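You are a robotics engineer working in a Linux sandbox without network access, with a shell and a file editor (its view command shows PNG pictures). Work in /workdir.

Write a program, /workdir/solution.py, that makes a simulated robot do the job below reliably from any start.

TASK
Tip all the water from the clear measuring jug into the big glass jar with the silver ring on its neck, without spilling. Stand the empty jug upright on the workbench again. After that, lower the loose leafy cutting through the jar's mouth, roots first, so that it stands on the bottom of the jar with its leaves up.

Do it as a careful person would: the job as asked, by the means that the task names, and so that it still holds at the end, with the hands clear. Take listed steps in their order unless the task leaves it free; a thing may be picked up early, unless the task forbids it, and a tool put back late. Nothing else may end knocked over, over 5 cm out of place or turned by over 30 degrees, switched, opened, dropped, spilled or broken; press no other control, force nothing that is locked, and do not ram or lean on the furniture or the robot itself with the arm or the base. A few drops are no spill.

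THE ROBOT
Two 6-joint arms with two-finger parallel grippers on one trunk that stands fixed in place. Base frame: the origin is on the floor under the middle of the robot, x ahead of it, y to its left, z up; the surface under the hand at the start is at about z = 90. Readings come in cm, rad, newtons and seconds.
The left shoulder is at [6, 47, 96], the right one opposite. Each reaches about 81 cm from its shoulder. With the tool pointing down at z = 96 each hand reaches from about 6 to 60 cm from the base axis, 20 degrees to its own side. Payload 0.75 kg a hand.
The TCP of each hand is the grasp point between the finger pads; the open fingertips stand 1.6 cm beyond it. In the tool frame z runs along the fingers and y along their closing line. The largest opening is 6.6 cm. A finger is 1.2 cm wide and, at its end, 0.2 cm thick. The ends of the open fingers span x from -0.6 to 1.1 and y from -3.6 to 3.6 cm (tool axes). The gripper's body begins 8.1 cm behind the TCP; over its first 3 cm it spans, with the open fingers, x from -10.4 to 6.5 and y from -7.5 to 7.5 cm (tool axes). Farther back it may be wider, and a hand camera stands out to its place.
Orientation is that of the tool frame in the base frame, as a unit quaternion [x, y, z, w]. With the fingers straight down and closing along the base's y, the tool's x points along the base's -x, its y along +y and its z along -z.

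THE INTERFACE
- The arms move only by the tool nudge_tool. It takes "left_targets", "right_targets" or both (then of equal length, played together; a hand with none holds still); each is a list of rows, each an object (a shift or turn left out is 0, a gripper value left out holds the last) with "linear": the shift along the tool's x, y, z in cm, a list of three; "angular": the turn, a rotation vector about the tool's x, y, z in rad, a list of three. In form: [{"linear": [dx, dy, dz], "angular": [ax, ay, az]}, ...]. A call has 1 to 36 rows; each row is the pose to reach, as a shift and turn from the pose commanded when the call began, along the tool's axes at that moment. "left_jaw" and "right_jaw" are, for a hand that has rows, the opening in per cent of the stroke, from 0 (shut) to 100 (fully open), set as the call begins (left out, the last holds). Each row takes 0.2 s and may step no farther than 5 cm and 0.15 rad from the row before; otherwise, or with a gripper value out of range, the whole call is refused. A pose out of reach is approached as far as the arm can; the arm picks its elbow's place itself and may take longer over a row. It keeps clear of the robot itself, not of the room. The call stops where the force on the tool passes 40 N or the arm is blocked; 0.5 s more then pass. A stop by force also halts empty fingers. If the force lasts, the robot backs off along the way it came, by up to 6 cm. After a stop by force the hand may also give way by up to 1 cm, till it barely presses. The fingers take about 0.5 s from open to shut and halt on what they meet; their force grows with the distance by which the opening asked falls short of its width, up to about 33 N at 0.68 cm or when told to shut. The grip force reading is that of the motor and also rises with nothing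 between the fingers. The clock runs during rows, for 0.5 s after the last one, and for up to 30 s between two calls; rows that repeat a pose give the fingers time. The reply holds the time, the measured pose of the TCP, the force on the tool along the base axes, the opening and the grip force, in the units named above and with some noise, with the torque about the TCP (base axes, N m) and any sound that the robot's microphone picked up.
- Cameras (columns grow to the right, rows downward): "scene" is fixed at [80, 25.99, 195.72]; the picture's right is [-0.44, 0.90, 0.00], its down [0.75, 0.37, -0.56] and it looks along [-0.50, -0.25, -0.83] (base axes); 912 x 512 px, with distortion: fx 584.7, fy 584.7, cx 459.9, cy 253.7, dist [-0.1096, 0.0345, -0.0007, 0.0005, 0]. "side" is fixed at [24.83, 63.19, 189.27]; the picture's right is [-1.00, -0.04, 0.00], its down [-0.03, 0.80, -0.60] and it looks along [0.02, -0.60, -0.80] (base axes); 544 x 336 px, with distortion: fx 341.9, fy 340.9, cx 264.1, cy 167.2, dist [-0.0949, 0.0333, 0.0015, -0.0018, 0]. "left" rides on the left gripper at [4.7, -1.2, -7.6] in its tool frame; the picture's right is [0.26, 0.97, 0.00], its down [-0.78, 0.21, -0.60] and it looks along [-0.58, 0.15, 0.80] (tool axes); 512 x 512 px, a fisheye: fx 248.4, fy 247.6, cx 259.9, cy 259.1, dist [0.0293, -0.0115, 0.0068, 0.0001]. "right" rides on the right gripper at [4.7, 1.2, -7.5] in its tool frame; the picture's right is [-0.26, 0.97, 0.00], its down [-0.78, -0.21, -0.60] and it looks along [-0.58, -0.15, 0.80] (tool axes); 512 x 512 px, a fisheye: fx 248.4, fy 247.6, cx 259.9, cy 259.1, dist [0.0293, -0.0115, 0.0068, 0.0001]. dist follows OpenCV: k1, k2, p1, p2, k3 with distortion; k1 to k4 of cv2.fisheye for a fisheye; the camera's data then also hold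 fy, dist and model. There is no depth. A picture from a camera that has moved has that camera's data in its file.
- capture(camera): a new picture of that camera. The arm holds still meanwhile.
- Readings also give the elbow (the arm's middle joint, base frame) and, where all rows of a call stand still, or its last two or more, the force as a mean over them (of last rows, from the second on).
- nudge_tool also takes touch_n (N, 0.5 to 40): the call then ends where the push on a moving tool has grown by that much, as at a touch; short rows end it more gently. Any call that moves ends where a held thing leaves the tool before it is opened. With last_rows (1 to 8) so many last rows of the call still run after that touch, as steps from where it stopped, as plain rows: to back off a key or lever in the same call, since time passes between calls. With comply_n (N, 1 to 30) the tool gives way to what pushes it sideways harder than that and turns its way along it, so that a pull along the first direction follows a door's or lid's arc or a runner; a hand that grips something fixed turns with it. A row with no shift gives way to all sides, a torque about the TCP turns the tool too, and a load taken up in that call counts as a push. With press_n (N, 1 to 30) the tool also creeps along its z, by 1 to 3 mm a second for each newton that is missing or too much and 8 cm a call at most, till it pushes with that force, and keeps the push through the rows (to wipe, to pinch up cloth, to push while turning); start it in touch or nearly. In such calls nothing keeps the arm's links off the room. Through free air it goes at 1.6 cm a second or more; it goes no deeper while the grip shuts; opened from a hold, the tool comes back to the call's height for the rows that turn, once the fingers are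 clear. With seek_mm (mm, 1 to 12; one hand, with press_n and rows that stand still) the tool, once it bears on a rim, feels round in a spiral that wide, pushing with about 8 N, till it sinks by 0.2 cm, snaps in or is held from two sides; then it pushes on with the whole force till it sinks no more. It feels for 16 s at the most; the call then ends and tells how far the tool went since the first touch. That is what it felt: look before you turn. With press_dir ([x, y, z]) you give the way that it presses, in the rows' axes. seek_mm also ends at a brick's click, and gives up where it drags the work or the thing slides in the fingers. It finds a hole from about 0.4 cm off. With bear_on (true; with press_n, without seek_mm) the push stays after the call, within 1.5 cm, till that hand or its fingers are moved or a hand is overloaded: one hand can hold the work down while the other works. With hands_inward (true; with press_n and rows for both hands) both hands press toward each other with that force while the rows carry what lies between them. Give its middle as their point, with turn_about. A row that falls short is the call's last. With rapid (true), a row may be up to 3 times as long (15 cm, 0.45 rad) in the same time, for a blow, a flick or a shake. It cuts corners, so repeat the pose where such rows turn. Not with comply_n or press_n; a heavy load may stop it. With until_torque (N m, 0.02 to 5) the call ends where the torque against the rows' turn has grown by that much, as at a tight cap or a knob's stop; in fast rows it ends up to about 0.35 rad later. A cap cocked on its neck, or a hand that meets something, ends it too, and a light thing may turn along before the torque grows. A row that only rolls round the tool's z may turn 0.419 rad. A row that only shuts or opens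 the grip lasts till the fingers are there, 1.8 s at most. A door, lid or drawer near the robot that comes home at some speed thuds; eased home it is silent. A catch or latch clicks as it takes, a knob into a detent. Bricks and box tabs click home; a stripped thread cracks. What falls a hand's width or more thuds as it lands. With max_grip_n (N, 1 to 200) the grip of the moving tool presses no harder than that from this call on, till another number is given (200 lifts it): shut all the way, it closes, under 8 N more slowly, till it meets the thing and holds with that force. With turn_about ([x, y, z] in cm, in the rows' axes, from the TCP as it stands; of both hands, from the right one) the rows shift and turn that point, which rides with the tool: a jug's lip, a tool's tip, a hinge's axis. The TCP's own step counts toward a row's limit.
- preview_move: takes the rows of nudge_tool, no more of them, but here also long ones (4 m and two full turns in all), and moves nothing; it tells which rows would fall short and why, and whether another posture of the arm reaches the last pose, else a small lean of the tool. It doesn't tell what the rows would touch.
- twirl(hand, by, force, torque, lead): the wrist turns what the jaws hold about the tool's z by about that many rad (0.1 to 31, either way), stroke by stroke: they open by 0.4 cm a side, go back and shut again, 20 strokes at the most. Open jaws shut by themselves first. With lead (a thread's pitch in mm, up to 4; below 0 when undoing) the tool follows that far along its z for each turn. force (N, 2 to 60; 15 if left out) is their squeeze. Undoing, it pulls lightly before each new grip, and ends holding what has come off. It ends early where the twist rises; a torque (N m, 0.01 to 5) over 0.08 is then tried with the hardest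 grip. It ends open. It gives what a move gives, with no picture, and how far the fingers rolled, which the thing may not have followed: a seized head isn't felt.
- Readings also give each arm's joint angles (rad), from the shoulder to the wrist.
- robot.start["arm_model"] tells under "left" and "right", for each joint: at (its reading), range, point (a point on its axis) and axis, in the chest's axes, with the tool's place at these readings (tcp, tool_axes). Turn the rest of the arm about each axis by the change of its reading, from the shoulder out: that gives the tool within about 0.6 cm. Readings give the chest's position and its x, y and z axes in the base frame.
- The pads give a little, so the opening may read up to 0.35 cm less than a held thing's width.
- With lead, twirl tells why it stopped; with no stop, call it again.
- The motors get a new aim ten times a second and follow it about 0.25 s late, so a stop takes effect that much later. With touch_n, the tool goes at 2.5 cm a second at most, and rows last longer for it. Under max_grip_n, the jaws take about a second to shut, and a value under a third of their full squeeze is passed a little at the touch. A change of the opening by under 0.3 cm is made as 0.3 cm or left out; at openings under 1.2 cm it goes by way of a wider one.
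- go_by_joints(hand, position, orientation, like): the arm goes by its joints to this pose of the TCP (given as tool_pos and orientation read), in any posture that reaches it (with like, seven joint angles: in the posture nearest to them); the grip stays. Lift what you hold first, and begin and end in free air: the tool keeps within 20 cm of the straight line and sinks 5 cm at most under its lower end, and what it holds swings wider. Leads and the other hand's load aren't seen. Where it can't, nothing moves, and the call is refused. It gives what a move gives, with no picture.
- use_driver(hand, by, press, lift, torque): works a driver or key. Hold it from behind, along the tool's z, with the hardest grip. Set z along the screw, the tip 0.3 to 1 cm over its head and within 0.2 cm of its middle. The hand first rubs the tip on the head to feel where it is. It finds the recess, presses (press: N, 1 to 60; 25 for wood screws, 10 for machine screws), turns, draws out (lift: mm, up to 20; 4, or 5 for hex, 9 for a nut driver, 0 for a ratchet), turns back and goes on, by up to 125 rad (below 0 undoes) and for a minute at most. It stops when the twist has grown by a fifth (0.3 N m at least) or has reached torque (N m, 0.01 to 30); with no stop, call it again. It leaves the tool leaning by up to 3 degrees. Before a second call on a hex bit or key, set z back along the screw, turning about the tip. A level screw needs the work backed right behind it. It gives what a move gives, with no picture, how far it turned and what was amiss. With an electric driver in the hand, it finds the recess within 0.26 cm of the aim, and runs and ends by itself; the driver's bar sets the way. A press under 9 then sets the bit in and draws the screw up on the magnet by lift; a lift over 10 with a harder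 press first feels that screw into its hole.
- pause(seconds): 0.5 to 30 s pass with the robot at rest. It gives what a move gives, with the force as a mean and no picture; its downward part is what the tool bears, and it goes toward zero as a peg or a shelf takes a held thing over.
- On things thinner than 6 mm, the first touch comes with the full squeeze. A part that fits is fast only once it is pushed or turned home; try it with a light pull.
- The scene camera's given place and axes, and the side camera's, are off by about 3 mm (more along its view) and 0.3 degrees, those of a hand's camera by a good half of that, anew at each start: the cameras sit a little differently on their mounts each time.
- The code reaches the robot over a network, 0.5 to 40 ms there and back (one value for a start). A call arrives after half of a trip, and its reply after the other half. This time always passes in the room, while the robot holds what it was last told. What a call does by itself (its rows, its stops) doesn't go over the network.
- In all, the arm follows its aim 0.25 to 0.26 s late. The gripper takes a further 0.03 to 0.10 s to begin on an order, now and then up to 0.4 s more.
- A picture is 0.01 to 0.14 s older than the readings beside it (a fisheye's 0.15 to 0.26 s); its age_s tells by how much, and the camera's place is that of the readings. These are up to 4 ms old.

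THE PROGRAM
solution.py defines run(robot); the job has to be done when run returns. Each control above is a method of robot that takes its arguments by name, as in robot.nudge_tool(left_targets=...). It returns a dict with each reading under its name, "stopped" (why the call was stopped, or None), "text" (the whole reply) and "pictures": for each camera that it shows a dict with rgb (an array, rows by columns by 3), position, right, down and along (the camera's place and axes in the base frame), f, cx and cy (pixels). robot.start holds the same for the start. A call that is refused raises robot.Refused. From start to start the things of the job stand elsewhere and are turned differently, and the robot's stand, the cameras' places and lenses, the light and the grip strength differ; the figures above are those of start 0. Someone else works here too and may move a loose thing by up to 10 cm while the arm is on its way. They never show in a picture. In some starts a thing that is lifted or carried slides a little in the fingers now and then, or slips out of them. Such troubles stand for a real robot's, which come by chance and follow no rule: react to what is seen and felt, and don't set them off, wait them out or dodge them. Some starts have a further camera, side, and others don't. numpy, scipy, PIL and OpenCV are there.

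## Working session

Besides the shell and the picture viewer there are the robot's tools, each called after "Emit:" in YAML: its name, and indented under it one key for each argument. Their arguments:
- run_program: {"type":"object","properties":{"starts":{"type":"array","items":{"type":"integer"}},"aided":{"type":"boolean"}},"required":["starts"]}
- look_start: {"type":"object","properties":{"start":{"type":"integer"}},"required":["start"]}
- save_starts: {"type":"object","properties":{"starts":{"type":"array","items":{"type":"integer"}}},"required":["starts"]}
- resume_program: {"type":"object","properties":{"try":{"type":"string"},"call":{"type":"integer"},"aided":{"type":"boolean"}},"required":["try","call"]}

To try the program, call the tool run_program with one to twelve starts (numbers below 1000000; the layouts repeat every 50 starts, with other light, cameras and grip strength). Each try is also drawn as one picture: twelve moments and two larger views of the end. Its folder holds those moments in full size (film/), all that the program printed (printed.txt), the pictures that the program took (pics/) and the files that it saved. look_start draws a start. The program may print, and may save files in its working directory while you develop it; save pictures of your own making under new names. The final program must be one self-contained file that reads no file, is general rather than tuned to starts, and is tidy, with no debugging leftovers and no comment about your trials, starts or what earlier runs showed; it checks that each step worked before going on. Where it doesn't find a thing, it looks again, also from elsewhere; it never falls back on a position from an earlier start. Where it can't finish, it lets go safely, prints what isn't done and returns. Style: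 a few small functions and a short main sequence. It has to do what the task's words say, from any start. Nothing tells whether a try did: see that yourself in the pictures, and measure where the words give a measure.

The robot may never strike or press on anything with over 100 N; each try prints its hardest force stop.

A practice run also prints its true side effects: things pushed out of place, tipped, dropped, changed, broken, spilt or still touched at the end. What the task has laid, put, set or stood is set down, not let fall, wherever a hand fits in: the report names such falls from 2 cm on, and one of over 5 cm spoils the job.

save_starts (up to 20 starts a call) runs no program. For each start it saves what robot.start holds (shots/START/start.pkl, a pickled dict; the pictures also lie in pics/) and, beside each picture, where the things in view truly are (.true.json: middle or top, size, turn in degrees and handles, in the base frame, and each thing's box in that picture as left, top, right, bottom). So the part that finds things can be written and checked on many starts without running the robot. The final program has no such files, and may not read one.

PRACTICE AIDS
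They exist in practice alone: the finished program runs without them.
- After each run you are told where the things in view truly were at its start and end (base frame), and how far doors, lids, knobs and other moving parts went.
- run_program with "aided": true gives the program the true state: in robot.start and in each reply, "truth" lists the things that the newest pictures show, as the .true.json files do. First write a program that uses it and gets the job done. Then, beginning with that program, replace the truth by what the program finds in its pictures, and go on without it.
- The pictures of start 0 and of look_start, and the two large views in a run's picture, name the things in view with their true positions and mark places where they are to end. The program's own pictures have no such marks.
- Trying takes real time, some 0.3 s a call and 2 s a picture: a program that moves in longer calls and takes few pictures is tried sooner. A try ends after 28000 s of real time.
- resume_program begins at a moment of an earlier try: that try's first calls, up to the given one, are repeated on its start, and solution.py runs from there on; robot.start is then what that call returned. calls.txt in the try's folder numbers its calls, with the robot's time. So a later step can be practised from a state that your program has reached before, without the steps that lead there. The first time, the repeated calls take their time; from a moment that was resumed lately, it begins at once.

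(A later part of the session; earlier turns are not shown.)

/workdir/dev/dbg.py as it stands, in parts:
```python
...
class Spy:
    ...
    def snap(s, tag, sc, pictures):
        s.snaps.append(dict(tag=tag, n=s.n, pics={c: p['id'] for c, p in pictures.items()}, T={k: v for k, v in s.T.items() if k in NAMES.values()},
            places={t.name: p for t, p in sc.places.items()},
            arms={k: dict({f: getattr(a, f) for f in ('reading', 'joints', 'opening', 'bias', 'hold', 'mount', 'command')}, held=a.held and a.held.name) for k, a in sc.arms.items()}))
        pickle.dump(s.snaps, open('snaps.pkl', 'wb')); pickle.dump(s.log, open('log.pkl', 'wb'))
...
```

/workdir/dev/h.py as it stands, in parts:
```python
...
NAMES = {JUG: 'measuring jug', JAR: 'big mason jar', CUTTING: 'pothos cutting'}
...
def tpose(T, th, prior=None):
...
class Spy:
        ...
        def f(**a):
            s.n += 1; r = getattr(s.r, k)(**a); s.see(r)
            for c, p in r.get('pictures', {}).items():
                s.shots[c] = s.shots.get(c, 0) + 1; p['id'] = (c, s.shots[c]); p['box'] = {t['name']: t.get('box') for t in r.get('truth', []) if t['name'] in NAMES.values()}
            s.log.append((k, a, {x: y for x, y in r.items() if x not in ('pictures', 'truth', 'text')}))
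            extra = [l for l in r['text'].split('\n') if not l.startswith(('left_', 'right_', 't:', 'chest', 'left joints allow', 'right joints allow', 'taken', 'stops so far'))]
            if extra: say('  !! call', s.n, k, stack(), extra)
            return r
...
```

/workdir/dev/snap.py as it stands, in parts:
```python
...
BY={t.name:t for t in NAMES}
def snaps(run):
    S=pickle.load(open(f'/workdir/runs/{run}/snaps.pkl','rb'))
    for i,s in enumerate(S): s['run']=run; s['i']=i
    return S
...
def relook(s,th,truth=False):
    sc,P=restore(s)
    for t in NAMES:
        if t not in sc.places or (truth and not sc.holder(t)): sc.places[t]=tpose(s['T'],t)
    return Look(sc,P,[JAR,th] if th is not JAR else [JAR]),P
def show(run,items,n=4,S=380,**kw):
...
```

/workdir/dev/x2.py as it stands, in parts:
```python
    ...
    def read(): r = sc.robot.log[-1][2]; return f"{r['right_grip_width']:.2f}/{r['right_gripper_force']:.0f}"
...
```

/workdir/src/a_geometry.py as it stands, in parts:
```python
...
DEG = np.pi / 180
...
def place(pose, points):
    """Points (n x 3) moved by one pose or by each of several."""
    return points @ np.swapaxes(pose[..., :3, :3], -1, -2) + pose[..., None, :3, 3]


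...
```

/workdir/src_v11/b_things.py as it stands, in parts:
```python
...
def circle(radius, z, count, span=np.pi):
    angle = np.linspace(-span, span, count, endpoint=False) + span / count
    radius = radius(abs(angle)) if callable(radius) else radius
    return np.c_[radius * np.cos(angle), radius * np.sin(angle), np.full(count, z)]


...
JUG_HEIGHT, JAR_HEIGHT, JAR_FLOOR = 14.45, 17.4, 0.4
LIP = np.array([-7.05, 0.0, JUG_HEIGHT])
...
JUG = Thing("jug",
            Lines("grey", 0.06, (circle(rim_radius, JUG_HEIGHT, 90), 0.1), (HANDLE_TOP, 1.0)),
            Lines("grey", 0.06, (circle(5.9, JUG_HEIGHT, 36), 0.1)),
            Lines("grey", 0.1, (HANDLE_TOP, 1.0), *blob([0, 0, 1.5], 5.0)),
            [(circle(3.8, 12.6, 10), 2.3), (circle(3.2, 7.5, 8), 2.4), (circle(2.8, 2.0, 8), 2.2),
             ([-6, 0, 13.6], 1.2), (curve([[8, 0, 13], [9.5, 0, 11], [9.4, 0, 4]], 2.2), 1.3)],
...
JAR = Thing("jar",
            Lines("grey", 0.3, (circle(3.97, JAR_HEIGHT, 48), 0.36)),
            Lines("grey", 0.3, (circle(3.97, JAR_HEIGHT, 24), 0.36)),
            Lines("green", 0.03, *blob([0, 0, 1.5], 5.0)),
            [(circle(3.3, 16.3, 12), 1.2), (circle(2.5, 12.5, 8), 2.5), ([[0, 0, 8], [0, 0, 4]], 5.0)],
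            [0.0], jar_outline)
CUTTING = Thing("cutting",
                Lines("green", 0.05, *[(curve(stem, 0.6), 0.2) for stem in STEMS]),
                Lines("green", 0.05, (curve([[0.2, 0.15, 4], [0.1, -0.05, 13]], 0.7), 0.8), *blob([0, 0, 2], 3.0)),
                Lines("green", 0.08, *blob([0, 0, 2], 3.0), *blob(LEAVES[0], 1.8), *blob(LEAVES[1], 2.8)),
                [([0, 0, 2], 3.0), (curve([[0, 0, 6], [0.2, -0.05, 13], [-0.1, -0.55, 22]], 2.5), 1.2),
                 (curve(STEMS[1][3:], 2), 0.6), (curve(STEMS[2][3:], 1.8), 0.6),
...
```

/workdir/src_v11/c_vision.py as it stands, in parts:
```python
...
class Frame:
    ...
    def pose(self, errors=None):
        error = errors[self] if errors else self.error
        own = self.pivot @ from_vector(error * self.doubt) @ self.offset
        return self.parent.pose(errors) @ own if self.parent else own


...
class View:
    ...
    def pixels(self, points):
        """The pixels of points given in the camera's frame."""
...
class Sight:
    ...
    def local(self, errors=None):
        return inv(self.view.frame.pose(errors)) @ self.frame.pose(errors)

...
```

```bash
cd /workdir && cat dev/snap.py && cat dev/lk.py && cat dev/mo4.py && ls runs | tail -20 && head -c 6000 runs/047_start94/log.txt
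```

```text
import os; os.environ['OMP_NUM_THREADS']=os.environ['OPENBLAS_NUM_THREADS']='1'
import cv2; cv2.setNumThreads(1)
import glob as _g, pickle, json, sys
for _f in sorted(_g.glob('/workdir/src/[a-z]_*.py')): exec(compile(open(_f).read(),_f,'exec'))
_h=open('/workdir/dev/h.py').read(); exec(_h[:_h.index('def stack')])
BY={t.name:t for t in NAMES}
def snaps(run):
    S=pickle.load(open(f'/workdir/runs/{run}/snaps.pkl','rb'))
    for i,s in enumerate(S): s['run']=run; s['i']=i
    return S
def pic(run,pid):
    f=sorted(_g.glob(f'/workdir/runs/{run}/pics/*_{pid[0]}.png'))[pid[1]]
    p=json.load(open(f[:-3]+'json')); p['rgb']=cv2.imread(f)[...,::-1]; return p
def restore(s):
    sc=Scene.__new__(Scene); sc.arms={}; sc.places={BY[k]:v for k,v in s['places'].items()}
    for k,d in s['arms'].items():
        a=Arm.__new__(Arm); a.__dict__.update(d); a.side=k; a.measured=np.inf; a.looks=0; a.held=BY.get(d['held']); sc.arms[k]=a
    n=int(s['run'][:3]); fix=(shift(.1,-.15) if n<16 else shift(.2,-.5) if n<19 else np.eye(4))@(shift(-.12,.22) if n<22 else np.eye(4))
    if CUTTING in sc.places: sc.places[CUTTING]=sc.places[CUTTING]@fix
    for a in sc.arms.values():
        if a.held is CUTTING: a.hold=a.hold@fix
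    P={c:pic(s['run'],i) for c,i in s['pics'].items()}; sc.eye=np.array(P['scene']['position']) if 'scene' in P else None
    return sc,P
def draw(sights,rgb,S=400,pad=12,gain=1.3,box=None,full=False):
    U=np.vstack([s.view.pixels(place(s.local(),s.lines.points)) for s in sights]); U=np.clip(U,0,sights[0].view.size)
    lo,hi=U.min(0),U.max(0); c=(lo+hi)/2; h=(hi-lo).max()/2+pad
    if full: c=sights[0].view.size/2; h=256
    k=S/(2*h); M=np.array([[k,0,-(c[0]-h)*k],[0,k,-(c[1]-h)*k]])
    o=np.clip(cv2.warpAffine(np.ascontiguousarray(rgb[...,::-1]),M,(S,S),flags=cv2.INTER_CUBIC)*float(gain),0,255).astype(np.uint8)
    for s in sights:
        P=place(s.local(),s.lines.points); w=np.zeros(len(P))
        if s.marks: w[s.marks[0]]=s.marks[3]*(1+s.view.trace(s.lines,s.local())[2][s.marks[0]]/4)
        for p,v,ww in zip((s.view.pixels(P)-(c-h))*k,s.view.sees(P),w):
            cv2.circle(o,(int(round(p[0]*16)),int(round(p[1]*16))),14,((0,255,0) if ww>.6 else (0,0,255)) if v else (255,0,0),-1,cv2.LINE_AA,4)
    if box: a,b=(np.reshape(box,(2,2))-(c-h))*k; cv2.rectangle(o,tuple(int(x) for x in a),tuple(int(x) for x in b),(255,0,255),1)
    return o
def label(o,t): cv2.putText(o,t,(3,14),0,.45,(0,255,255),1,cv2.LINE_AA); return o
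def sheet(ims,n,name='a'):
    ims=list(ims)
    while len(ims)%n: ims.append(ims[0]*0)
    cv2.imwrite('/workdir/pics/'+name+'.png',np.vstack([np.hstack(ims[i:i+n]) for i in range(0,len(ims),n)]))
def relook(s,th,truth=False):
    sc,P=restore(s)
    for t in NAMES:
        if t not in sc.places or (truth and not sc.holder(t)): sc.places[t]=tpose(s['T'],t)
    return Look(sc,P,[JAR,th] if th is not JAR else [JAR]),P
def show(run,items,n=4,S=380,**kw):
    SS=snaps(run); ims=[]
    for i,th,cams in items:
        L,P=relook(SS[i],th)
        for c in cams:
            c={'s':'scene','l':'left','r':'right'}[c]; X=[L.sights[th,c]]+([L.sights[JAR,c]] if L.sights[JAR,c].shown>.5 and th is not JAR else [])
            ims.append(label(draw(X,P[c]['rgb'],S,box=SS[i]['box'][c].get(NAMES[th]),**kw),f"{i} {c} "+' '.join(f'{x.support:.2f}' for x in X)))
    sheet(ims,n); return ims
"""Lookout choice for several crossing rules."""
exec(open('/workdir/dev/snap.py').read())
import glob,inspect
from multiprocessing import Pool
V=F={'old':lambda sc,o,p,h,b: lookout(sc,o,p,(1,1,1),h,b),'new':lambda sc,o,p,h,b: lookout(sc,o,p,PLANT.parallax,h,b)}
def one(a):
    run,job=a; job=dict(pour=POUR,plant=PLANT)[job]
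    S=[s for s in snaps(run) if any(x['held']==job.thing.name for x in s['arms'].values()) and 'turn_round' not in s['tag'] and 'fetch' in s['tag']]
    if not S: return
    sc,P=restore(S[0]); sc.tried=[]; plan=job_plan(sc,job)
    if not plan.score: return
    other,points=sc.other(plan.arm),watched_points(sc,job,plan.way)
    working=arm_balls(plan.arm.side,plan.joints[1:],gripper_balls(1)); busy=np.concatenate([working,place_balls(plan.way,job.thing.balls)],1)
    out=[]; tg=(points.min(0)+points.max(0))/2; f=(sc.eye-tg)[:2]; f/=norm(f)
    for k,fn in F.items():
        q=fn(sc,other,points,working[job.key],busy); eye=(links(other.side,q)[2]@other.mount)[:3,3]; d=eye-tg; h=d[:2]/norm(d[:2])
        balls=arm_balls(other.side,q,gripper_balls(STROKE))
        out.append([abs(h[0]*f[1]-h[1]*f[0]),norm(d),np.arcsin(d[2]/norm(d))/DEG,unhidden(eye,points,np.vstack([balls,working[job.key]])).mean(),unhidden(sc.eye,points,balls).mean(),min(ease_of(q),1)])
    return run,np.array(out)
runs=[f[5:-10] for f in sorted(glob.glob('runs/0[34]*/snaps.pkl')) if int(f[5:8]) in (34,35,36,38,39,40,44,46)]
if __name__=='__main__':
  for job in 'plant',:
    with Pool(4) as p: R=[r for r in p.map(one,[(r,job) for r in runs]) if r]
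    A=np.array([r[1] for r in R]); print(job,len(A),'cross dist dip seen scene ease')
    for i,k in enumerate(V): print(k,A[:,i].mean(0).round(2),'cross<.35:',(A[:,i,0]<.35).sum(),'min',A[:,i].min(0).round(2))
    for r,a in R:
        if a[0,0]<.35 and job=='plant': print(r,*a.round(2))
"""Error at the mouth against the horizontal crossing of scene and lookout camera."""
exec(open('/workdir/dev/snap.py').read())
import re,glob
R=[]
for f in sorted(glob.glob('runs/0[2-9]*/log.txt')):
    if int(f[5:8])<26: continue
    run=f[5:-8]; E=[];I=[];S=[];LS=[]
    for l in open(f):
        m=re.search(r'^(\d+) .* plant jar.*cut/s:(-?[\d.]+)\*([\d.]+).*true \[(.*?)\] err \[(.*?)\]',l)
        if not m: continue
        t=[float(x) for x in m[4].split()]; e=[float(x) for x in m[5].split()]
        if t[2]>16: E.append(e[:2]); I.append(int(m[1])); S.append(float(m[3]))
    if not E: continue
    try: s=snaps(run)[I[0]]
    except Exception: continue
    eye=np.array(json.load(open(f'runs/{run}/pics/000_scene.json'))['position']); jar=s['places']['jar'][:3,3]+[0,0,24]
    free=[a for a in s['arms'].values() if not a['held']][0]; cam=(free['reading']@free['mount'])[:3,3]
    hold=[a for a in s['arms'].values() if a['held']][0]; hc=(hold['reading']@hold['mount'])[:3,3]
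    a,b,c=(eye-jar)[:2],(cam-jar)[:2],(hc-jar)[:2]; a,b,c=a/norm(a),b/norm(b),c/norm(c)
    e=np.mean(E,0)
    cr=lambda u,v: abs(u[0]*v[1]-u[1]*v[0])
    R.append((cr(a,b),np.mean(S),np.mean(norm(E,axis=1)),abs(e@b),cr(e,b),len(E),norm(cam-jar),cr(b,c),run))
R.sort()
A=np.array([r[:-1] for r in R]); print(len(A))
for lo,hi in (0,.2),(.2,.4),(.4,.6),(.6,.8),(.8,1.1):
    m=(A[:,0]>=lo)&(A[:,0]<hi)&(A[:,1]>.65); print(lo,hi,m.sum(),'err, along, across, looks, dist',A[m,2:7].mean(0).round(2),'max',A[m,2].max(initial=0).round(2))
for r in [r for r in R if r[-1][:3]>=sys.argv[1]]: print('cross %.2f shown %.2f err %.2f along %.2f across %.2f looks %d dist %.0f crosshand %.2f %s'%r)
045_start40
045_start41
045_start42
045_start43
045_start44
045_start45
045_start46
045_start47
045_start48
045_start49
046_start49
046_start99
047_start149
047_start169
047_start171
047_start178
047_start82
047_start94
047_start98
047_start99
0 n8 t12 pour>survey jar/s:1.00*1.0 jar/l:1.00*1.0 jar/r:0.60*1.0 ev 5.1 | err [-0.24 -0.01 -0.01  5.31] jar [-0.24 -0.01] b [-0.2 -0.3 -0.1  2.3 -0.7 -2. ] [-0.1 -0.5 -0.1  2.1  0.2 -0.5]
0 n8 t12 pour>survey jar/s:1.00*1.0 jar/l:1.00*0.9 jar/r:0.56*0.9 jug/s:0.63*1.0 jug/l:0.71*1.0 jug/r:0.64*1.0 ev 3.5 | err [-0.19 -0.13 -0.03 -0.67] jar [0.06 0.2 ] b [-0.1 -0.1  0.   1.9 -0.5 -1.9] [-0.2 -0.2 -0.   1.7 -0.1  0.4]
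0 n8 t12 pour>survey jar/s:1.00*1.0 jar/l:1.00*0.9 jar/r:0.60*1.0 cut/s:0.88*1.0 cut/l:0.80*1.0 cut/r:0.98*1.0 ev 4.3 | err [-0.01  0.39 -0.01  1.15] jar [ 0.05 -0.04] b [-0.3 -0.2  0.   2.1 -0.7 -2.1] [-0.3 -0.2 -0.1  1.5  0.2  0.6]
1 n12 t43 plant>survey jar/s:1.00*1.0 jar/l:1.00*0.9 jar/r:0.58*1.0 ev 4.8 | err [-0.26 -0.04 -0.01  4.24] jar [-0.26 -0.04] b [-0.3 -0.2 -0.   2.4 -0.8 -2. ] [-0.3 -0.4 -0.1  2.5  0.5 -0.6]
1 n12 t43 plant>survey jar/s:1.00*1.0 jar/l:1.00*0.8 jar/r:0.58*0.9 cut/s:0.90*1.0 cut/l:0.82*1.0 cut/r:0.99*1.0 ev 4.4 | err [-0.03  0.26  0.    0.4 ] jar [ 0.05 -0.01] b [-0.3 -0.2  0.   2.  -0.8 -2.1] [-0.4 -0.2 -0.2  1.4  0.3  0.6]
  plan cutting 0.0 ('left', array([ 0.7 , -1.25, 21.03]), 2, -155)
  plan cutting 0.19 ('right', array([ 0.79, -0.29, 21.37]), 22, 140)
2 n18 t81 plant>fetch>turn_round>grip jar/s:1.00*1.0 jar/l:0.99*0.8 jar/r:0.57*0.8 cut/s:0.89*1.0 cut/l:0.82*1.0 cut/r:1.00*0.7 ev 3.8 | err [-0.28 -0.01  0.08 -0.58] jar [ 0.15 -0.07] b [-0.5 -0.4  0.2  2.  -0.8 -2.8] [-0.9  0.7 -0.4 -1.3 -2.6  0.2]
3 n24 t87 plant>fetch>turn_round>grip jar/s:1.00*1.0 jar/l:0.96*0.9 jar/r:0.25*0.6 cut/s:0.86*1.0 cut/l:0.83*1.0 cut/r:1.00*0.6 ev 3.6 | err [-0.12  0.11  0.02 -0.15] jar [ 0.03 -0.04] b [-0.5 -0.3  0.1  1.9 -0.7 -2.4] [-0.7  0.7 -0.4 -1.4 -2.  -0.3]
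4 n29 t90 plant>fetch>turn_round>grip jar/s:1.00*1.0 jar/l:1.00*0.9 jar/r:0.32*0.5 cut/s:0.86*1.0 cut/l:0.81*1.0 cut/r:1.00*0.6 ev 3.5 | err [-0.07  0.09  0.01  0.04] jar [0.02 0.01] b [-0.4 -0.3  0.1  2.  -0.7 -2.4] [-0.7  0.7 -0.4 -1.6 -1.9 -0.3]
5 n35 t96 plant>fetch>turn_round>grip jar/s:1.00*1.0 jar/l:1.00*0.9 jar/r:0.50*0.5 cut/s:0.86*1.0 cut/l:0.78*1.0 cut/r:1.00*0.5 ev 3.4 | err [-0.24 -0.21  0.05 -0.39] jar [0.12 0.04] b [-0.4 -0.3  0.1  2.1 -0.7 -2.8] [-1.1  0.9 -0.5 -2.3 -3.5 -0.1]
  release cutting est z 0.58 true -0.20000000000000284 tilt 1 Fz [-2.4, -1.5, -6.0, -0.2, -5.5, -4.4, -0.1]
  !! moved 41 pothos cutting [42.8, -11.8, 103.9] 139.0 -> [42.9, -11.5, 103.9] 138.0 tilt 0
6 n53 t125 plant>fetch>turn_round>survey jar/s:1.00*1.0 jar/l:0.99*0.9 jar/r:0.62*0.9 cut/s:0.93*1.0 cut/l:0.84*1.0 cut/r:0.97*0.7 ev 4.3 | err [-0.06  0.21 -0.02 -0.31] jar [-0.04 -0.06] b [-0.4 -0.3  0.1  1.9 -0.8 -2.3] [-0.5  0.  -0.4  1.3  0.4  0.7]
  plan cutting 0.62 ('left', array([ 0.89, -0.52, 21.21]), 12, 158)
7 n59 t150 plant>fetch>grip jar/s:1.00*1.0 jar/r:0.59*0.9 cut/s:0.94*1.0 cut/l:1.00*0.6 cut/r:1.00*0.6 ev 3.6 | err [-0.1   0.34 -0.01 -0.58] jar [-0.13 -0.16] b [-0.1  0.8  0.  -3.3  0.3 -2.9] [-0.5 -0.  -0.4  1.3  0.4  0.7]
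8 n64 t154 plant>fetch>grip jar/s:1.00*1.0 jar/r:0.62*1.0 cut/s:0.93*1.0 cut/l:1.00*0.6 cut/r:1.00*0.6 ev 3.3 | err [-0.2   0.42  0.01  0.15] jar [-0.14 -0.26] b [-0.   0.8  0.  -3.2  0.6 -3.1] [-0.5 -0.  -0.4  1.4  0.5  0.7]
9 n69 t158 plant>fetch>grip jar/s:1.00*1.0 jar/r:0.64*0.9 cut/s:0.92*1.0 cut/l:1.00*0.5 cut/r:1.00*0.6 ev 3.3 | err [-0.22  0.39 -0.    0.33] jar [-0.06 -0.23] b [-0.   0.8 -0.  -3.1  0.8 -3. ] [-0.5 -0.1 -0.4  1.4  0.5  0.7]
10 n75 t163 plant>fetch>grip jar/s:1.00*1.0 jar/r:0.61*0.9 cut/s:0.90*1.0 cut/l:1.00*0.5 cut/r:1.00*0.6 ev 3.2 | err [-0.2   0.43  0.    0.28] jar [-0.11 -0.26] b [ 0.   0.8 -0.1 -3.   0.9 -3.1] [-0.5 -0.1 -0.3  1.4  0.5  0.5]
11 n83 t172 plant>fetch jar/s:1.00*1.0 cut/s:0.91*1.0 cut/l:1.00*0.4 cut/r:0.90*0.8 ev 3.3 | tilt 3 true [ -8.8  -23.88   5.14] err [-0.05  0.03 -0.19] was [-0.45 -0.99  0.23] rot [-1. -0. -1.] w 0.0 b [ 0.4  0.6 -0.1 -1.2  2.  -2.9]
  plan cutting 0.93 ('left', array([ 0.56, -0.41, 21.22]), 13, 150)
12 n90 t188 plant>fetch jar/s:1.00*1.0 jar/r:0.68*1.0 cut/s:0.89*1.0 cut/l:0.95*0.4 cut/r:0.96*0.6 ev 3.1 | tilt 3 true [ -8.73 -23.81   5.91] err [0.43 0.59 0.16] was [ 0.1  -0.04 -0.23] rot [-2. -1. -0.] w 0.0 b [ 0.4  0.8 -0.1 -1.8  2.1 -2.1]
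13 n95 t194 plant>fetch jar/s:1.00*1.0 jar/r:0.57*1.0 cut/s:0.90*1.0 cut/l:0.96*0.4 cut/r:0.94*1.0 ev 3.8 | tilt 2 true [ -4.44 -11.87  16.96] err [0.34 0.47 0.59] was [0.57 1.07 0.06] rot [ 0.  0. -0.] w 0.0 b [ 0.   0.8 -0.2 -1.6  1.2 -2.9]
14 n100 t199 plant>fetch jar/s:1.00*1.0 jar/r:0.67*1.0 cut/s:0.89*1.0 cut/l:0.95*0.4 cut/r:0.87*1.0 ev 3.5 | tilt 1 true [-0.15 -0.24 20.24] err [0.62 0.75 0.89] was [0.88 0.96 0.48] rot [ 0. -0. -0.] w 0.0 b [-0.2  0.8 -0.1 -1.4  1.  -3.5]
15 n104 t201 plant jar/s:1.00*1.0 jar/r:0.70*1.0 cut/s:0.90*1.0 cut/l:1.00*0.4 cut/r:0.86*1.0 ev 3.5 | tilt 1 true [-0.16 -0.23 20.24] err [0.5  0.6  0.91] was [0.58 0.75 0.9 ] rot [ 1. -0. -1.] w 0.0 b [-0.2  0.7 -0.1 -1.3  1.  -3.6]
16 n111 t207 plant jar/s:0.97*1.0 jar/r:0.71*1.0 cut/s:0.87*1.0 cut/l:0.95*0.4 cut/r:0.94*1.0 ev 3.7 | tilt 1 true [-0.48 -0.73 18.15] err [0.56 0.75 0.88] was [0.37 0.56 0.94] rot [ 0. -0. -1.] w 0.0 b [-0.2  0.8 -0.1 -1.5  0.9 -3.6]
17 n118 t212 plant jar/s:0.99*1.0 jar/r:0.58*1.0 cut/s:0.91*1.0 cut/l:0.95*0.4 cut/r:0.95*1.0 ev 3.8 | tilt 1 true [-0.7  -1.07 17.68] err [0.6  0.81 0.78] was [0.64 0.87 0.75] rot [-0. -0. -0.] w 0.0 b [-0.3  0.9 -0.1 -1.5  0.9 -3.5]
  !! moved 120 big mason jar [47.4, 14.9, 98.7] 167.0 -> [47.0, 14.7, 98.9] 167.0 tilt 3
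18 n124 t217 plant jar/s:0.98*1.0 jar/r:0.54*1.0 cut/s:0.87*1.0 cut/l:0.99*0.4 cut/r:0.91*1.0 ev 3.6 | tilt 2 true [-0.97 -0.71 17.68] err [0.69 0.65 0.47] was [1.82 1.06 0.56] rot [ 2. -0. -2.] w 0.0 b [-0.3  0.9 -0.1 -1.9  1.4 -4. ]
  !! moved 125 big mason jar [47.0, 14.7, 98.9] 167.0 -> [47.4, 14.9, 98.7] 166.0 tilt 0
19 n129 t221 plant jar/s:0.96*1.0 jar/r:0.60*1.0 cut/s:0.92*1.0 cut/l:0.98*0.4 cut/r:0.88*1.0 ev 3.6 | tilt 1 true [-1.09 -0.35 18.89] err [0.58 0.79 0.86] was [-0.25  0.24  0.64] rot [ 0. -0. -1.] w 0.0 
```

```bash
cd /workdir && python - <<'E'
exec(open('dev/snap.py').read())
ims=show('047_start94',[(15,JAR,'rs'),(15,CUTTING,'rs'),(19,JAR,'r'),(11,JAR,'s')],n=3,S=480)
E
```

```text
(no output)
```

View /workdir/pics/a.png

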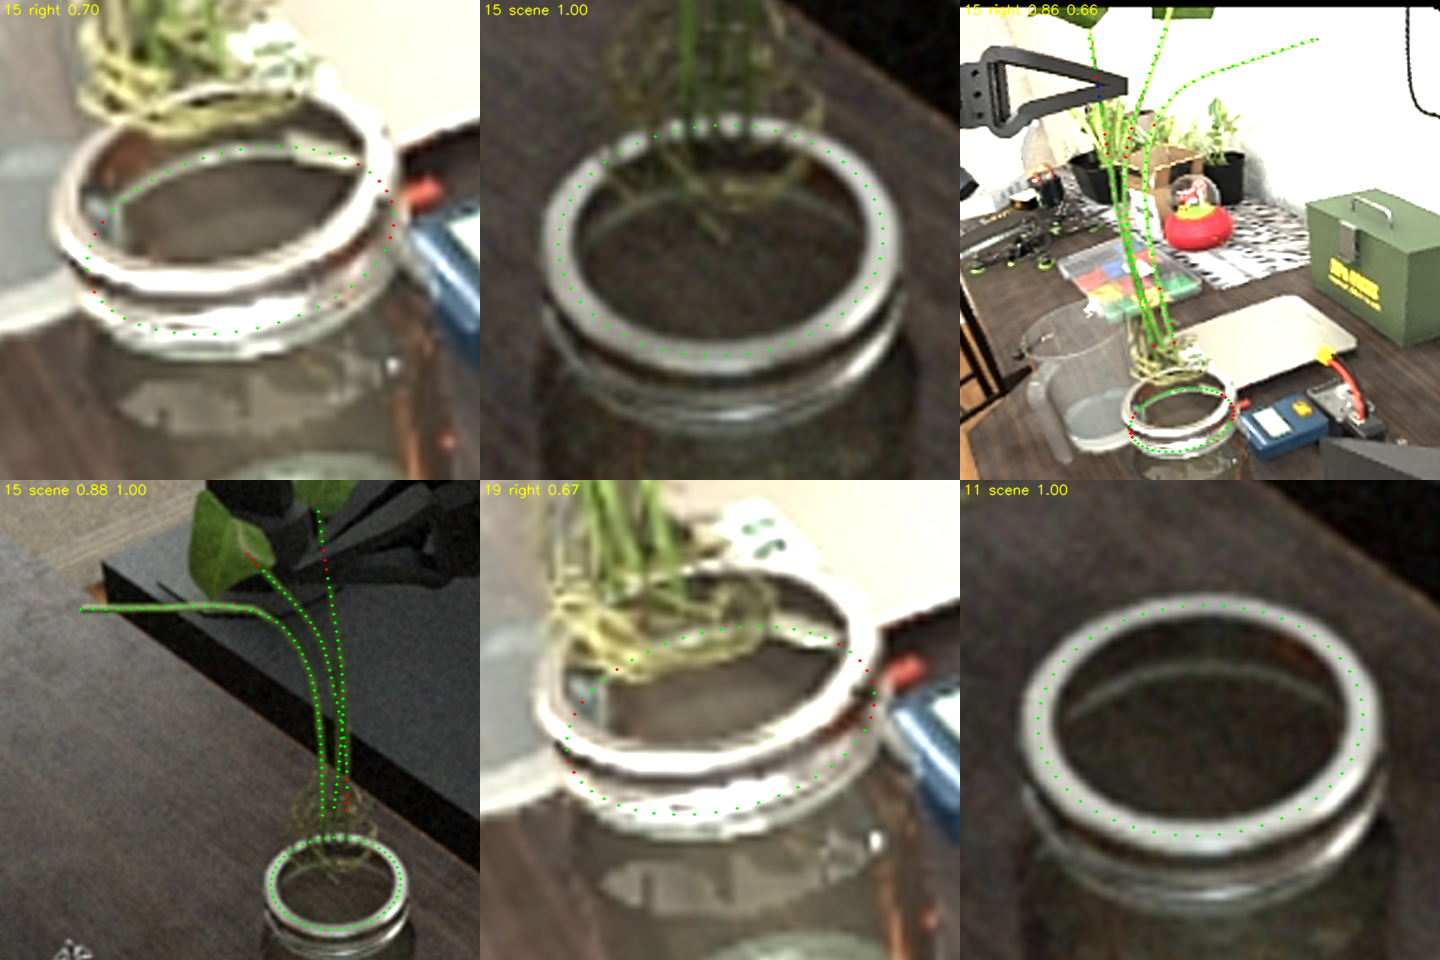

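```bash
cd /workdir && sed -n 1,200p dev/h.py | head -120; nproc
```

```text
# ---- debugging harness
import pickle, time, inspect
from scipy.optimize import least_squares
def wrap(a): return (a + np.pi) % (2 * np.pi) - np.pi
np.set_printoptions(precision=2, suppress=True, linewidth=220)
NAMES = {JUG: 'measuring jug', JAR: 'big mason jar', CUTTING: 'pothos cutting'}
OFF = {JUG: (-1.5, 0, 0), JAR: (0, 0, 0), CUTTING: (4.55, 1.97, 0)}
MID = {JUG: 7.22, JAR: 8.7, CUTTING: 13.9}
def tpose(T, th, prior=None):
    t = T[NAMES[th]]
    if prior is None: return standing(t['centre'][0], t['centre'][1], 0 if th is JAR else t['yaw'] * DEG) @ shift(*OFF[th]) @ shift(z=t['foot_top_z'][0] - 90)
    c = -np.array(OFF[th], float) + [0, 0, MID[th]]
    def res(v):
        p = prior @ from_vector(v); r = list((place(p, c[None])[0] - t['centre']) / .03) + [(lean(p) / DEG - t['tilt']) / .5] + list(v[3:] / DEG / [1.0 if th is JUG else 5, 5, 5])
        if t['tilt'] < 60 and th is not JAR: r.append(wrap(heading(p) - t['yaw'] * DEG) / DEG / .5)
        if th is JUG: r += list((place(p, np.array([[9.6, 0, 8.0]]))[0] - t['handles'][0]) / .05)
        return r
    return prior @ from_vector(least_squares(res, np.full(6, 1e-3)).x)
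def vec(p): v = to_vector(p); return np.r_[v[:3], v[3:] / DEG]
def sup(sights): return ' '.join(f'{t.name[:3]}/{c[0]}:{s.support:.2f}*{s.shown:.1f}' for (t, c), s in sights.items() if s.shown > .05)
def stack(): return '>'.join(f.function for f in inspect.stack()[::-1] if f.function in ('pour', 'plant', 'stand_jug', 'fetch', 'grip', 'put_back', 'survey', 'let_go', 'turn_round'))
def say(*a): print(*a, file=open('log.txt', 'a'))
class Spy:
    def __init__(s, robot):
        s.r = robot; s.start = robot.start; s.Refused = robot.Refused; s.T = {}; s.n = 0; s.t = 0; s.see(robot.start); s.shots = {c: 0 for c in robot.start['pictures']}; s.snaps = []; s.log = []
    def see(s, r):
        for t in r.get('truth', []):
            if t['name'] in NAMES.values():
                old = s.T.get(t['name']); s.T[t['name']] = t
                if old and norm(np.subtract(old['centre'], t['centre'])) > .25 and not (SC and SC[0].holder({v: k for k, v in NAMES.items()}[t['name']])): say('  !! moved', s.n, t['name'], old['centre'], old['yaw'], '->', t['centre'], t['yaw'], 'tilt', t['tilt'])
        s.t = r.get('t', s.t)
    def __getattr__(s, k):
        def f(**a):
            s.n += 1; r = getattr(s.r, k)(**a); s.see(r)
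            for c, p in r.get('pictures', {}).items():
                s.shots[c] = s.shots.get(c, 0) + 1; p['id'] = (c, s.shots[c]); p['box'] = {t['name']: t.get('box') for t in r.get('truth', []) if t['name'] in NAMES.values()}
            s.log.append((k, a, {x: y for x, y in r.items() if x not in ('pictures', 'truth', 'text')}))
            extra = [l for l in r['text'].split('\n') if not l.startswith(('left_', 'right_', 't:', 'chest', 'left joints allow', 'right joints allow', 'taken', 'stops so far'))]
            if extra: say('  !! call', s.n, k, stack(), extra)
            return r
        return f
SC = []; _capture, _keep, _run, _init, _plan = Scene.capture, Look.keep, run, Scene.__init__, best_plan
def init(sc, robot): _init(sc, robot); SC.append(sc)
def capture(sc):
    P = _capture(sc); s = sc.robot
    s.snaps.append(dict(tag=stack(), n=s.n, pics={c: p['id'] for c, p in P.items()}, box={c: p['box'] for c, p in P.items()}, T=dict(s.T), places={t.name: p for t, p in sc.places.items()},
        arms={k: dict({f: getattr(a, f) for f in ('reading', 'joints', 'opening', 'bias', 'hold', 'mount', 'command')}, held=a.held and a.held.name) for k, a in sc.arms.items()}))
    pickle.dump(s.snaps, open('snaps.pkl', 'wb')); pickle.dump(s.log, open('log.pkl', 'wb'))
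    return P
def keep(look):
    sc = look.scene; s = sc.robot; th = list(look.frames)[-1]; arm = look.frames[th].parent and sc.holder(th); before = sc.where(th) if arm else None
    cheat = CHEAT and th is not CUTTING
    if not cheat: _keep(look)
    est = look.frames[th].pose(); txt = f'{len(s.snaps) - 1} n{s.n} t{s.t:.0f} {stack()} {sup(look.sights)} ev {look.evidence(th):.1f}'
    if NAMES[th] in s.T and NAMES[JAR] in s.T and JAR in look.frames:
        jar, tj = look.frames[JAR].pose()[:3, 3], tpose(s.T, JAR)[:3, 3]
        if arm:
            tr = tpose(s.T, th, before if th is JUG else est); pt = (LIP if th is JUG else np.zeros(3))[None]; rel = place(tr, pt)[0] - tj
            txt += f' | tilt {lean(tr) / DEG:.0f} true {rel} err {place(est, pt)[0] - jar - rel} was {place(before, pt)[0] - sc.places[JAR][:3, 3] - rel} rot {vec(inv(tr) @ est)[3:].round()} w {arm.opening}'
        else: txt += f' | err {vec(inv(tpose(s.T, th)) @ est)[[0, 1, 2, 5]]} jar {(jar - tj)[:2]}'
    txt += ' b ' + ' '.join(str(vec(inv(a.reading) @ look.hands[k].pose()).round(1)) for k, a in sc.arms.items() if look.hands[k].error.any() and (not arm or a is arm))
    say(txt)
    if cheat:
        for t in look.frames:
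            if not sc.holder(t): sc.places[t] = tpose(s.T, t)
    return look
def best_plan(*a):
    p = _plan(*a)
    if 'shifting_ways' not in [f.function for f in inspect.stack()]: say('  plan', a[1].thing.name, round(float(p.score), 2), p.score and (p.arm.side, p.grasp[:3, 3], round(-np.arcsin(p.grasp[2, 2]) / DEG), round(heading(p.way[-1] @ turn('y', lean(p.way[-1]))) / DEG)))
    return p
Scene.__init__, Scene.capture, Look.keep = init, capture, keep
if CHEAT:
    _cameras = Look.cameras
    Look.cameras = lambda look, th: list(look.views) if th is not CUTTING and 'find' not in [f.function for f in inspect.stack()] else _cameras(look, th)
_release = release
def release(sc, arm):
    s = sc.robot; th = arm.held
    if th and NAMES[th] in s.T: say('  release', th.name, 'est z %.2f' % (sc.where(th)[2, 3] - 90), 'true', s.T[NAMES[th]]['foot_top_z'][0] - 90, 'tilt', s.T[NAMES[th]]['tilt'], 'Fz', [r[arm.side + '_ft_force'][2] for k, a, r in s.log[-14:] if k == 'nudge_tool'])
    _release(sc, arm)
if 'plant' in MODE:
    def pour(scene): survey(scene, [JAR, JUG, CUTTING])
    def stand_jug(scene): pass
if 'moved' in MODE:
    _fetch, _post, DONE = fetch, post_lookout, set()
    def fake(scene, th, key, away=None):
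        if key in DONE: return
        DONE.add(key); rng = np.random.default_rng(int(scene.places[JAR][0, 3] * 10) + len(DONE))
        for _ in range(200):
            a = rng.uniform(0, 6.28); p = shift(*(rng.uniform(4, 10) * np.array([np.cos(a), np.sin(a)]))) @ scene.places[th] @ turn('z', 0 if th is JAR else rng.uniform(-.5, .5))
            if 28 < p[0, 3] < 52 and all(gap(place_balls(p, th.balls), place_balls(scene.where(t), t.balls)) > 2 for t in scene.places if t is not th):
                if away is None or norm((scene.places[th] - away)[:2, 3]) > norm((p - away)[:2, 3]) - 2: break
        say('  !! FAKE', th.name, (scene.places[th] - p)[:2, 3]); scene.places[th] = p
    def fetch(scene, job):
        fake(scene, job.thing, job.thing.name, shift(*SHOULDER['left' if job is POUR else 'right'])); return _fetch(scene, job)
    def post_lookout(scene, job, plan):
        _post(scene, job, plan)
    _job_plan = job_plan
    def job_plan(scene, job, start=None):
        if scene.holder(job.thing): fake(scene, JAR, job.thing.name + 'jar')
        return _job_plan(scene, job, start)
def run(robot):
    t = time.time(); spy = Spy(robot); _run(spy); say('end', spy.n, 't', spy.t, 'real', round(time.time() - t), [(t['centre'], t['yaw'], t['tilt']) for t in spy.T.values()])
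if 'drop' in MODE:
    _carry, _fetch2, DROP = carry, fetch, {}
    def fetch(scene, job):
        DROP.setdefault('n', 0); return _fetch2(scene, job)
    def carry(arm, poses, pace=CAREFUL):
        poses = np.reshape(poses, (-1, 4, 4))
        if arm.held is CUTTING and 'done' not in DROP and len(poses) > 3 and pace is CAREFUL:
            sc = SC[0]; rng = np.random.default_rng(int(abs(sc.eye[0]) * 1000) + DROP['n']); DROP['n'] += 1
            far = [i for i in range(len(poses)) if norm((poses[i] - sc.places[JAR])[:2, 3]) > 8.5]
            if far and (len(far) < len(poses) or rng.random() < .6):
                i = rng.choice(far); _carry(arm, poses[:i + 1], pace); DROP['done'] = 1
                say('  !! DROP at', sc.where(CUTTING)[:3, 3], heading(sc.where(CUTTING)) / DEG, 'jar', sc.places[JAR][:2, 3]); arm.jaws(1.5); arm.jaws(0); arm.slipped = True
                if 'look' in MODE:
                    arm.follow(arm.pose @ shift(z=-7)); arm.held = None; del sc.places[CUTTING]
                    for p in SURVEYS: park(sc, p); sc.capture()
                    say('end', [(t['centre'], t['yaw'], t['tilt']) for t in sc.robot.T.values()]); raise KeyboardInterrupt
2
```

```bash
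cd /workdir && cat > dev/ring.py <<'E'
"""How far the fitted ring's top lies from the true box's top, for variants of the jar's outline."""
exec(open('/workdir/dev/snap.py').read())
import glob
from multiprocessing import Pool
VAR={}
if os.path.exists('/workdir/dev/ringvar.py'): exec(open('/workdir/dev/ringvar.py').read())
def one(run):
    out=[]
    try: S=snaps(run)
    except Exception: return out
    last={}
    for s in S:
        held=[a['held'] for a in s['arms'].values() if a['held']]
        if not held or 'jar' not in s['places'] or 'turn_round' in s['tag']: continue
        if s['T'][NAMES[JAR]]['tilt']>0: continue
        key=(held[0],s['tag']); last[key]=last.get(key,0)+1
        if last[key] not in (2,4): continue
        th=BY[held[0]]; row={}
        for name in sys.argv[1].split(','):
            if name!='now': VAR[name]()
            else: reset() if VAR else None
            L,P=relook(s,th); r={}
            for c in L.views:
                X=L.sights[JAR,c]; box=s['box'][c].get(NAMES[JAR])
                if X.shown<.6 or not box: continue
                pts=place(X.local(),circle(4.33,JAR_HEIGHT,96)); U=X.view.pixels(pts); B=X.view.pixels(place(X.local(),np.array([[0,0,0.]])))[0]
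                d=B-U.mean(0); ax=int(abs(d[1])>abs(d[0])); sc=norm(pts.mean(0))/X.view.focal[0]
                if abs(d[ax])<.8*norm(d) or norm(d)*sc<6: continue
                e=(U[:,ax].min()-box[ax]) if d[ax]>0 else (box[2+ax]-U[:,ax].max())
                eye=inv(X.local())[:3,3]-[0,0,JAR_HEIGHT]
                role='scene' if c=='scene' else 'hold' if s['arms'][c]['held'] else 'look'
                r[role]=(e*sc,X.support,norm(eye),np.arcsin(eye[2]/norm(eye))/DEG,c)
            est=L.frames[th].pose(); tr=tpose(s['T'],th,est); pt=(LIP if th is JUG else np.zeros(3))[None]
            err=place(est,pt)[0]-L.frames[JAR].pose()[:3,3]-(place(tr,pt)[0]-tpose(s['T'],JAR)[:3,3])
            row[name]=(r,err)
        out.append((run,s['i'],th.name,row))
    return out
if __name__=='__main__':
    runs=[f[5:-10] for f in sorted(glob.glob('runs/0[34]*/snaps.pkl')) if int(f[5:8])>=int(sys.argv[2])]
    with Pool(2) as p: R=sum(p.map(one,runs,1),[])
    pickle.dump(R,open('/workdir/dev/ring.pkl','wb'))
    for name in sys.argv[1].split(','):
        for role in 'scene','look','hold':
            A=np.array([r[3][name][0][role][:4] for r in R if role in r[3][name][0]])
            if len(A): print(name,role,len(A),'median',np.median(A,0).round(2),'used',(A[:,1]>.42).sum(),'off>.6 & used',((abs(A[:,0]-np.median(A[:,0]))>.6)&(A[:,1]>.42)).sum())
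        for t in 'jug','cutting':
            E=np.array([norm(r[3][name][1][:2]) for r in R if r[2]==t]); print(name,t,len(E),'err mean %.3f'%E.mean(),'>.6:',(E>.6).sum(),'>.9:',(E>.9).sum())
E
time python dev/ring.py now 34
```

```text
now jug 181 err mean 0.381 >.6: 15 >.9: 4
now cutting 257 err mean 0.311 >.6: 22 >.9: 8
real	6m1.694s
user	10m35.268s
sys	0m25.677s
```

```bash
cd /workdir && python - <<'E'
exec(open('dev/snap.py').read())
s=snaps('047_start94')[15]; print(s['box'], s['T'][NAMES[JAR]])
L,P=relook(s,CUTTING)
for c in L.views:
    X=L.sights[JAR,c]; print(c,X.shown, X.view.pixels(place(X.local(),circle(4.33,JAR_HEIGHT,96))).min(0), X.view.pixels(place(X.local(),circle(4.33,JAR_HEIGHT,96))).max(0))
R=pickle.load(open('dev/ring.pkl','rb'))
for r in R:
    if norm(r[3]['now'][1][:2])>.6: print(r[:3], r[3]['now'][1])
E
```

```text
{'scene': {'measuring jug': None, 'big mason jar': None, 'pothos cutting': None}, 'left': {'measuring jug': None, 'big mason jar': None, 'pothos cutting': None}, 'right': {'measuring jug': None, 'big mason jar': None, 'pothos cutting': None}} {'name': 'big mason jar', 'centre': [47.4, 14.9, 98.7], 'size': [9.8, 9.8, 17.4], 'yaw': 167.0, 'tilt': 0, 'foot_top_z': [90.0, 107.4]}
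scene 1.0 [406.53 305.71] [460.97 344.29]
left 0.0 [ 302.43 -255.76] [ 468.88 -101.86]
right 1.0 [253.49 157.9 ] [300.75 186.92]
('034_start63', 12, 'jug') [-0.49  1.24 -0.68]
('034_start70', 22, 'cutting') [-0.22  0.83  0.3 ]
('034_start73', 22, 'cutting') [ 0.05 -0.6  -0.82]
('035_start102', 9, 'jug') [ 1.52 -7.14 -0.58]
('035_start102', 31, 'cutting') [ 5.98  3.96 -0.61]
('035_start105', 9, 'jug') [-7.18  4.08 -0.09]
('035_start105', 29, 'cutting') [-2.04 -8.86 -0.47]
('035_start108', 29, 'cutting') [-3.92 -2.85 -0.01]
('035_start111', 9, 'jug') [ 1.1  -6.4  -0.23]
('039_start113', 8, 'jug') [ 0.63 -0.01 -0.6 ]
('039_start114', 27, 'cutting') [-0.    0.85  0.2 ]
('039_start117', 10, 'jug') [-0.32  0.54  0.11]
('039_start120', 23, 'cutting') [-0.52  0.32 -0.02]
('040_start116', 6, 'jug') [-0.68 -0.03  1.08]
('040_start116', 12, 'jug') [-0.44 -0.57 -0.02]
('040_start123', 6, 'jug') [-0.08  0.76 -0.3 ]
('040_start124', 22, 'cutting') [-0.35  0.55 -0.19]
('040_start126', 39, 'jug') [-0.2  -0.65 -0.23]
('040_start128', 10, 'jug') [-0.57  0.36 -0.32]
('040_start129', 26, 'jug') [-0.46  0.44 -0.53]
('040_start129', 28, 'jug') [-0.39  0.58 -0.18]
('041_start157', 7, 'cutting') [-0.13 -0.61 -0.55]
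('041_start165', 7, 'cutting') [-0.1  -0.61 -0.22]
('042_start150', 21, 'cutting') [ 1.13 -0.33 -0.16]
('042_start150', 25, 'cutting') [ 1.43  1.6  -0.49]
('042_start150', 27, 'cutting') [ 0.87  1.21 -0.93]
('042_start165', 7, 'cutting') [-0.2  -0.64 -0.08]
('043_start160', 17, 'cutting') [ 0.21  0.81 -0.1 ]
('044_start176', 15, 'jug') [-0.65 -0.48 -0.31]
('044_start179', 33, 'cutting') [ 0.16 -0.71 -0.53]
('044_start187', 8, 'jug') [ 0.69  0.11 -0.16]
('047_start171', 7, 'cutting') [ 0.87 -0.91 -0.35]
('047_start82', 7, 'cutting') [0.29 0.68 0.61]
('047_start94', 12, 'cutting') [0.49 0.66 0.2 ]
('047_start94', 14, 'cutting') [0.53 0.62 0.78]
('047_start94', 16, 'cutting') [0.43 0.71 0.89]
('047_start94', 19, 'cutting') [0.56 0.73 0.82]
```

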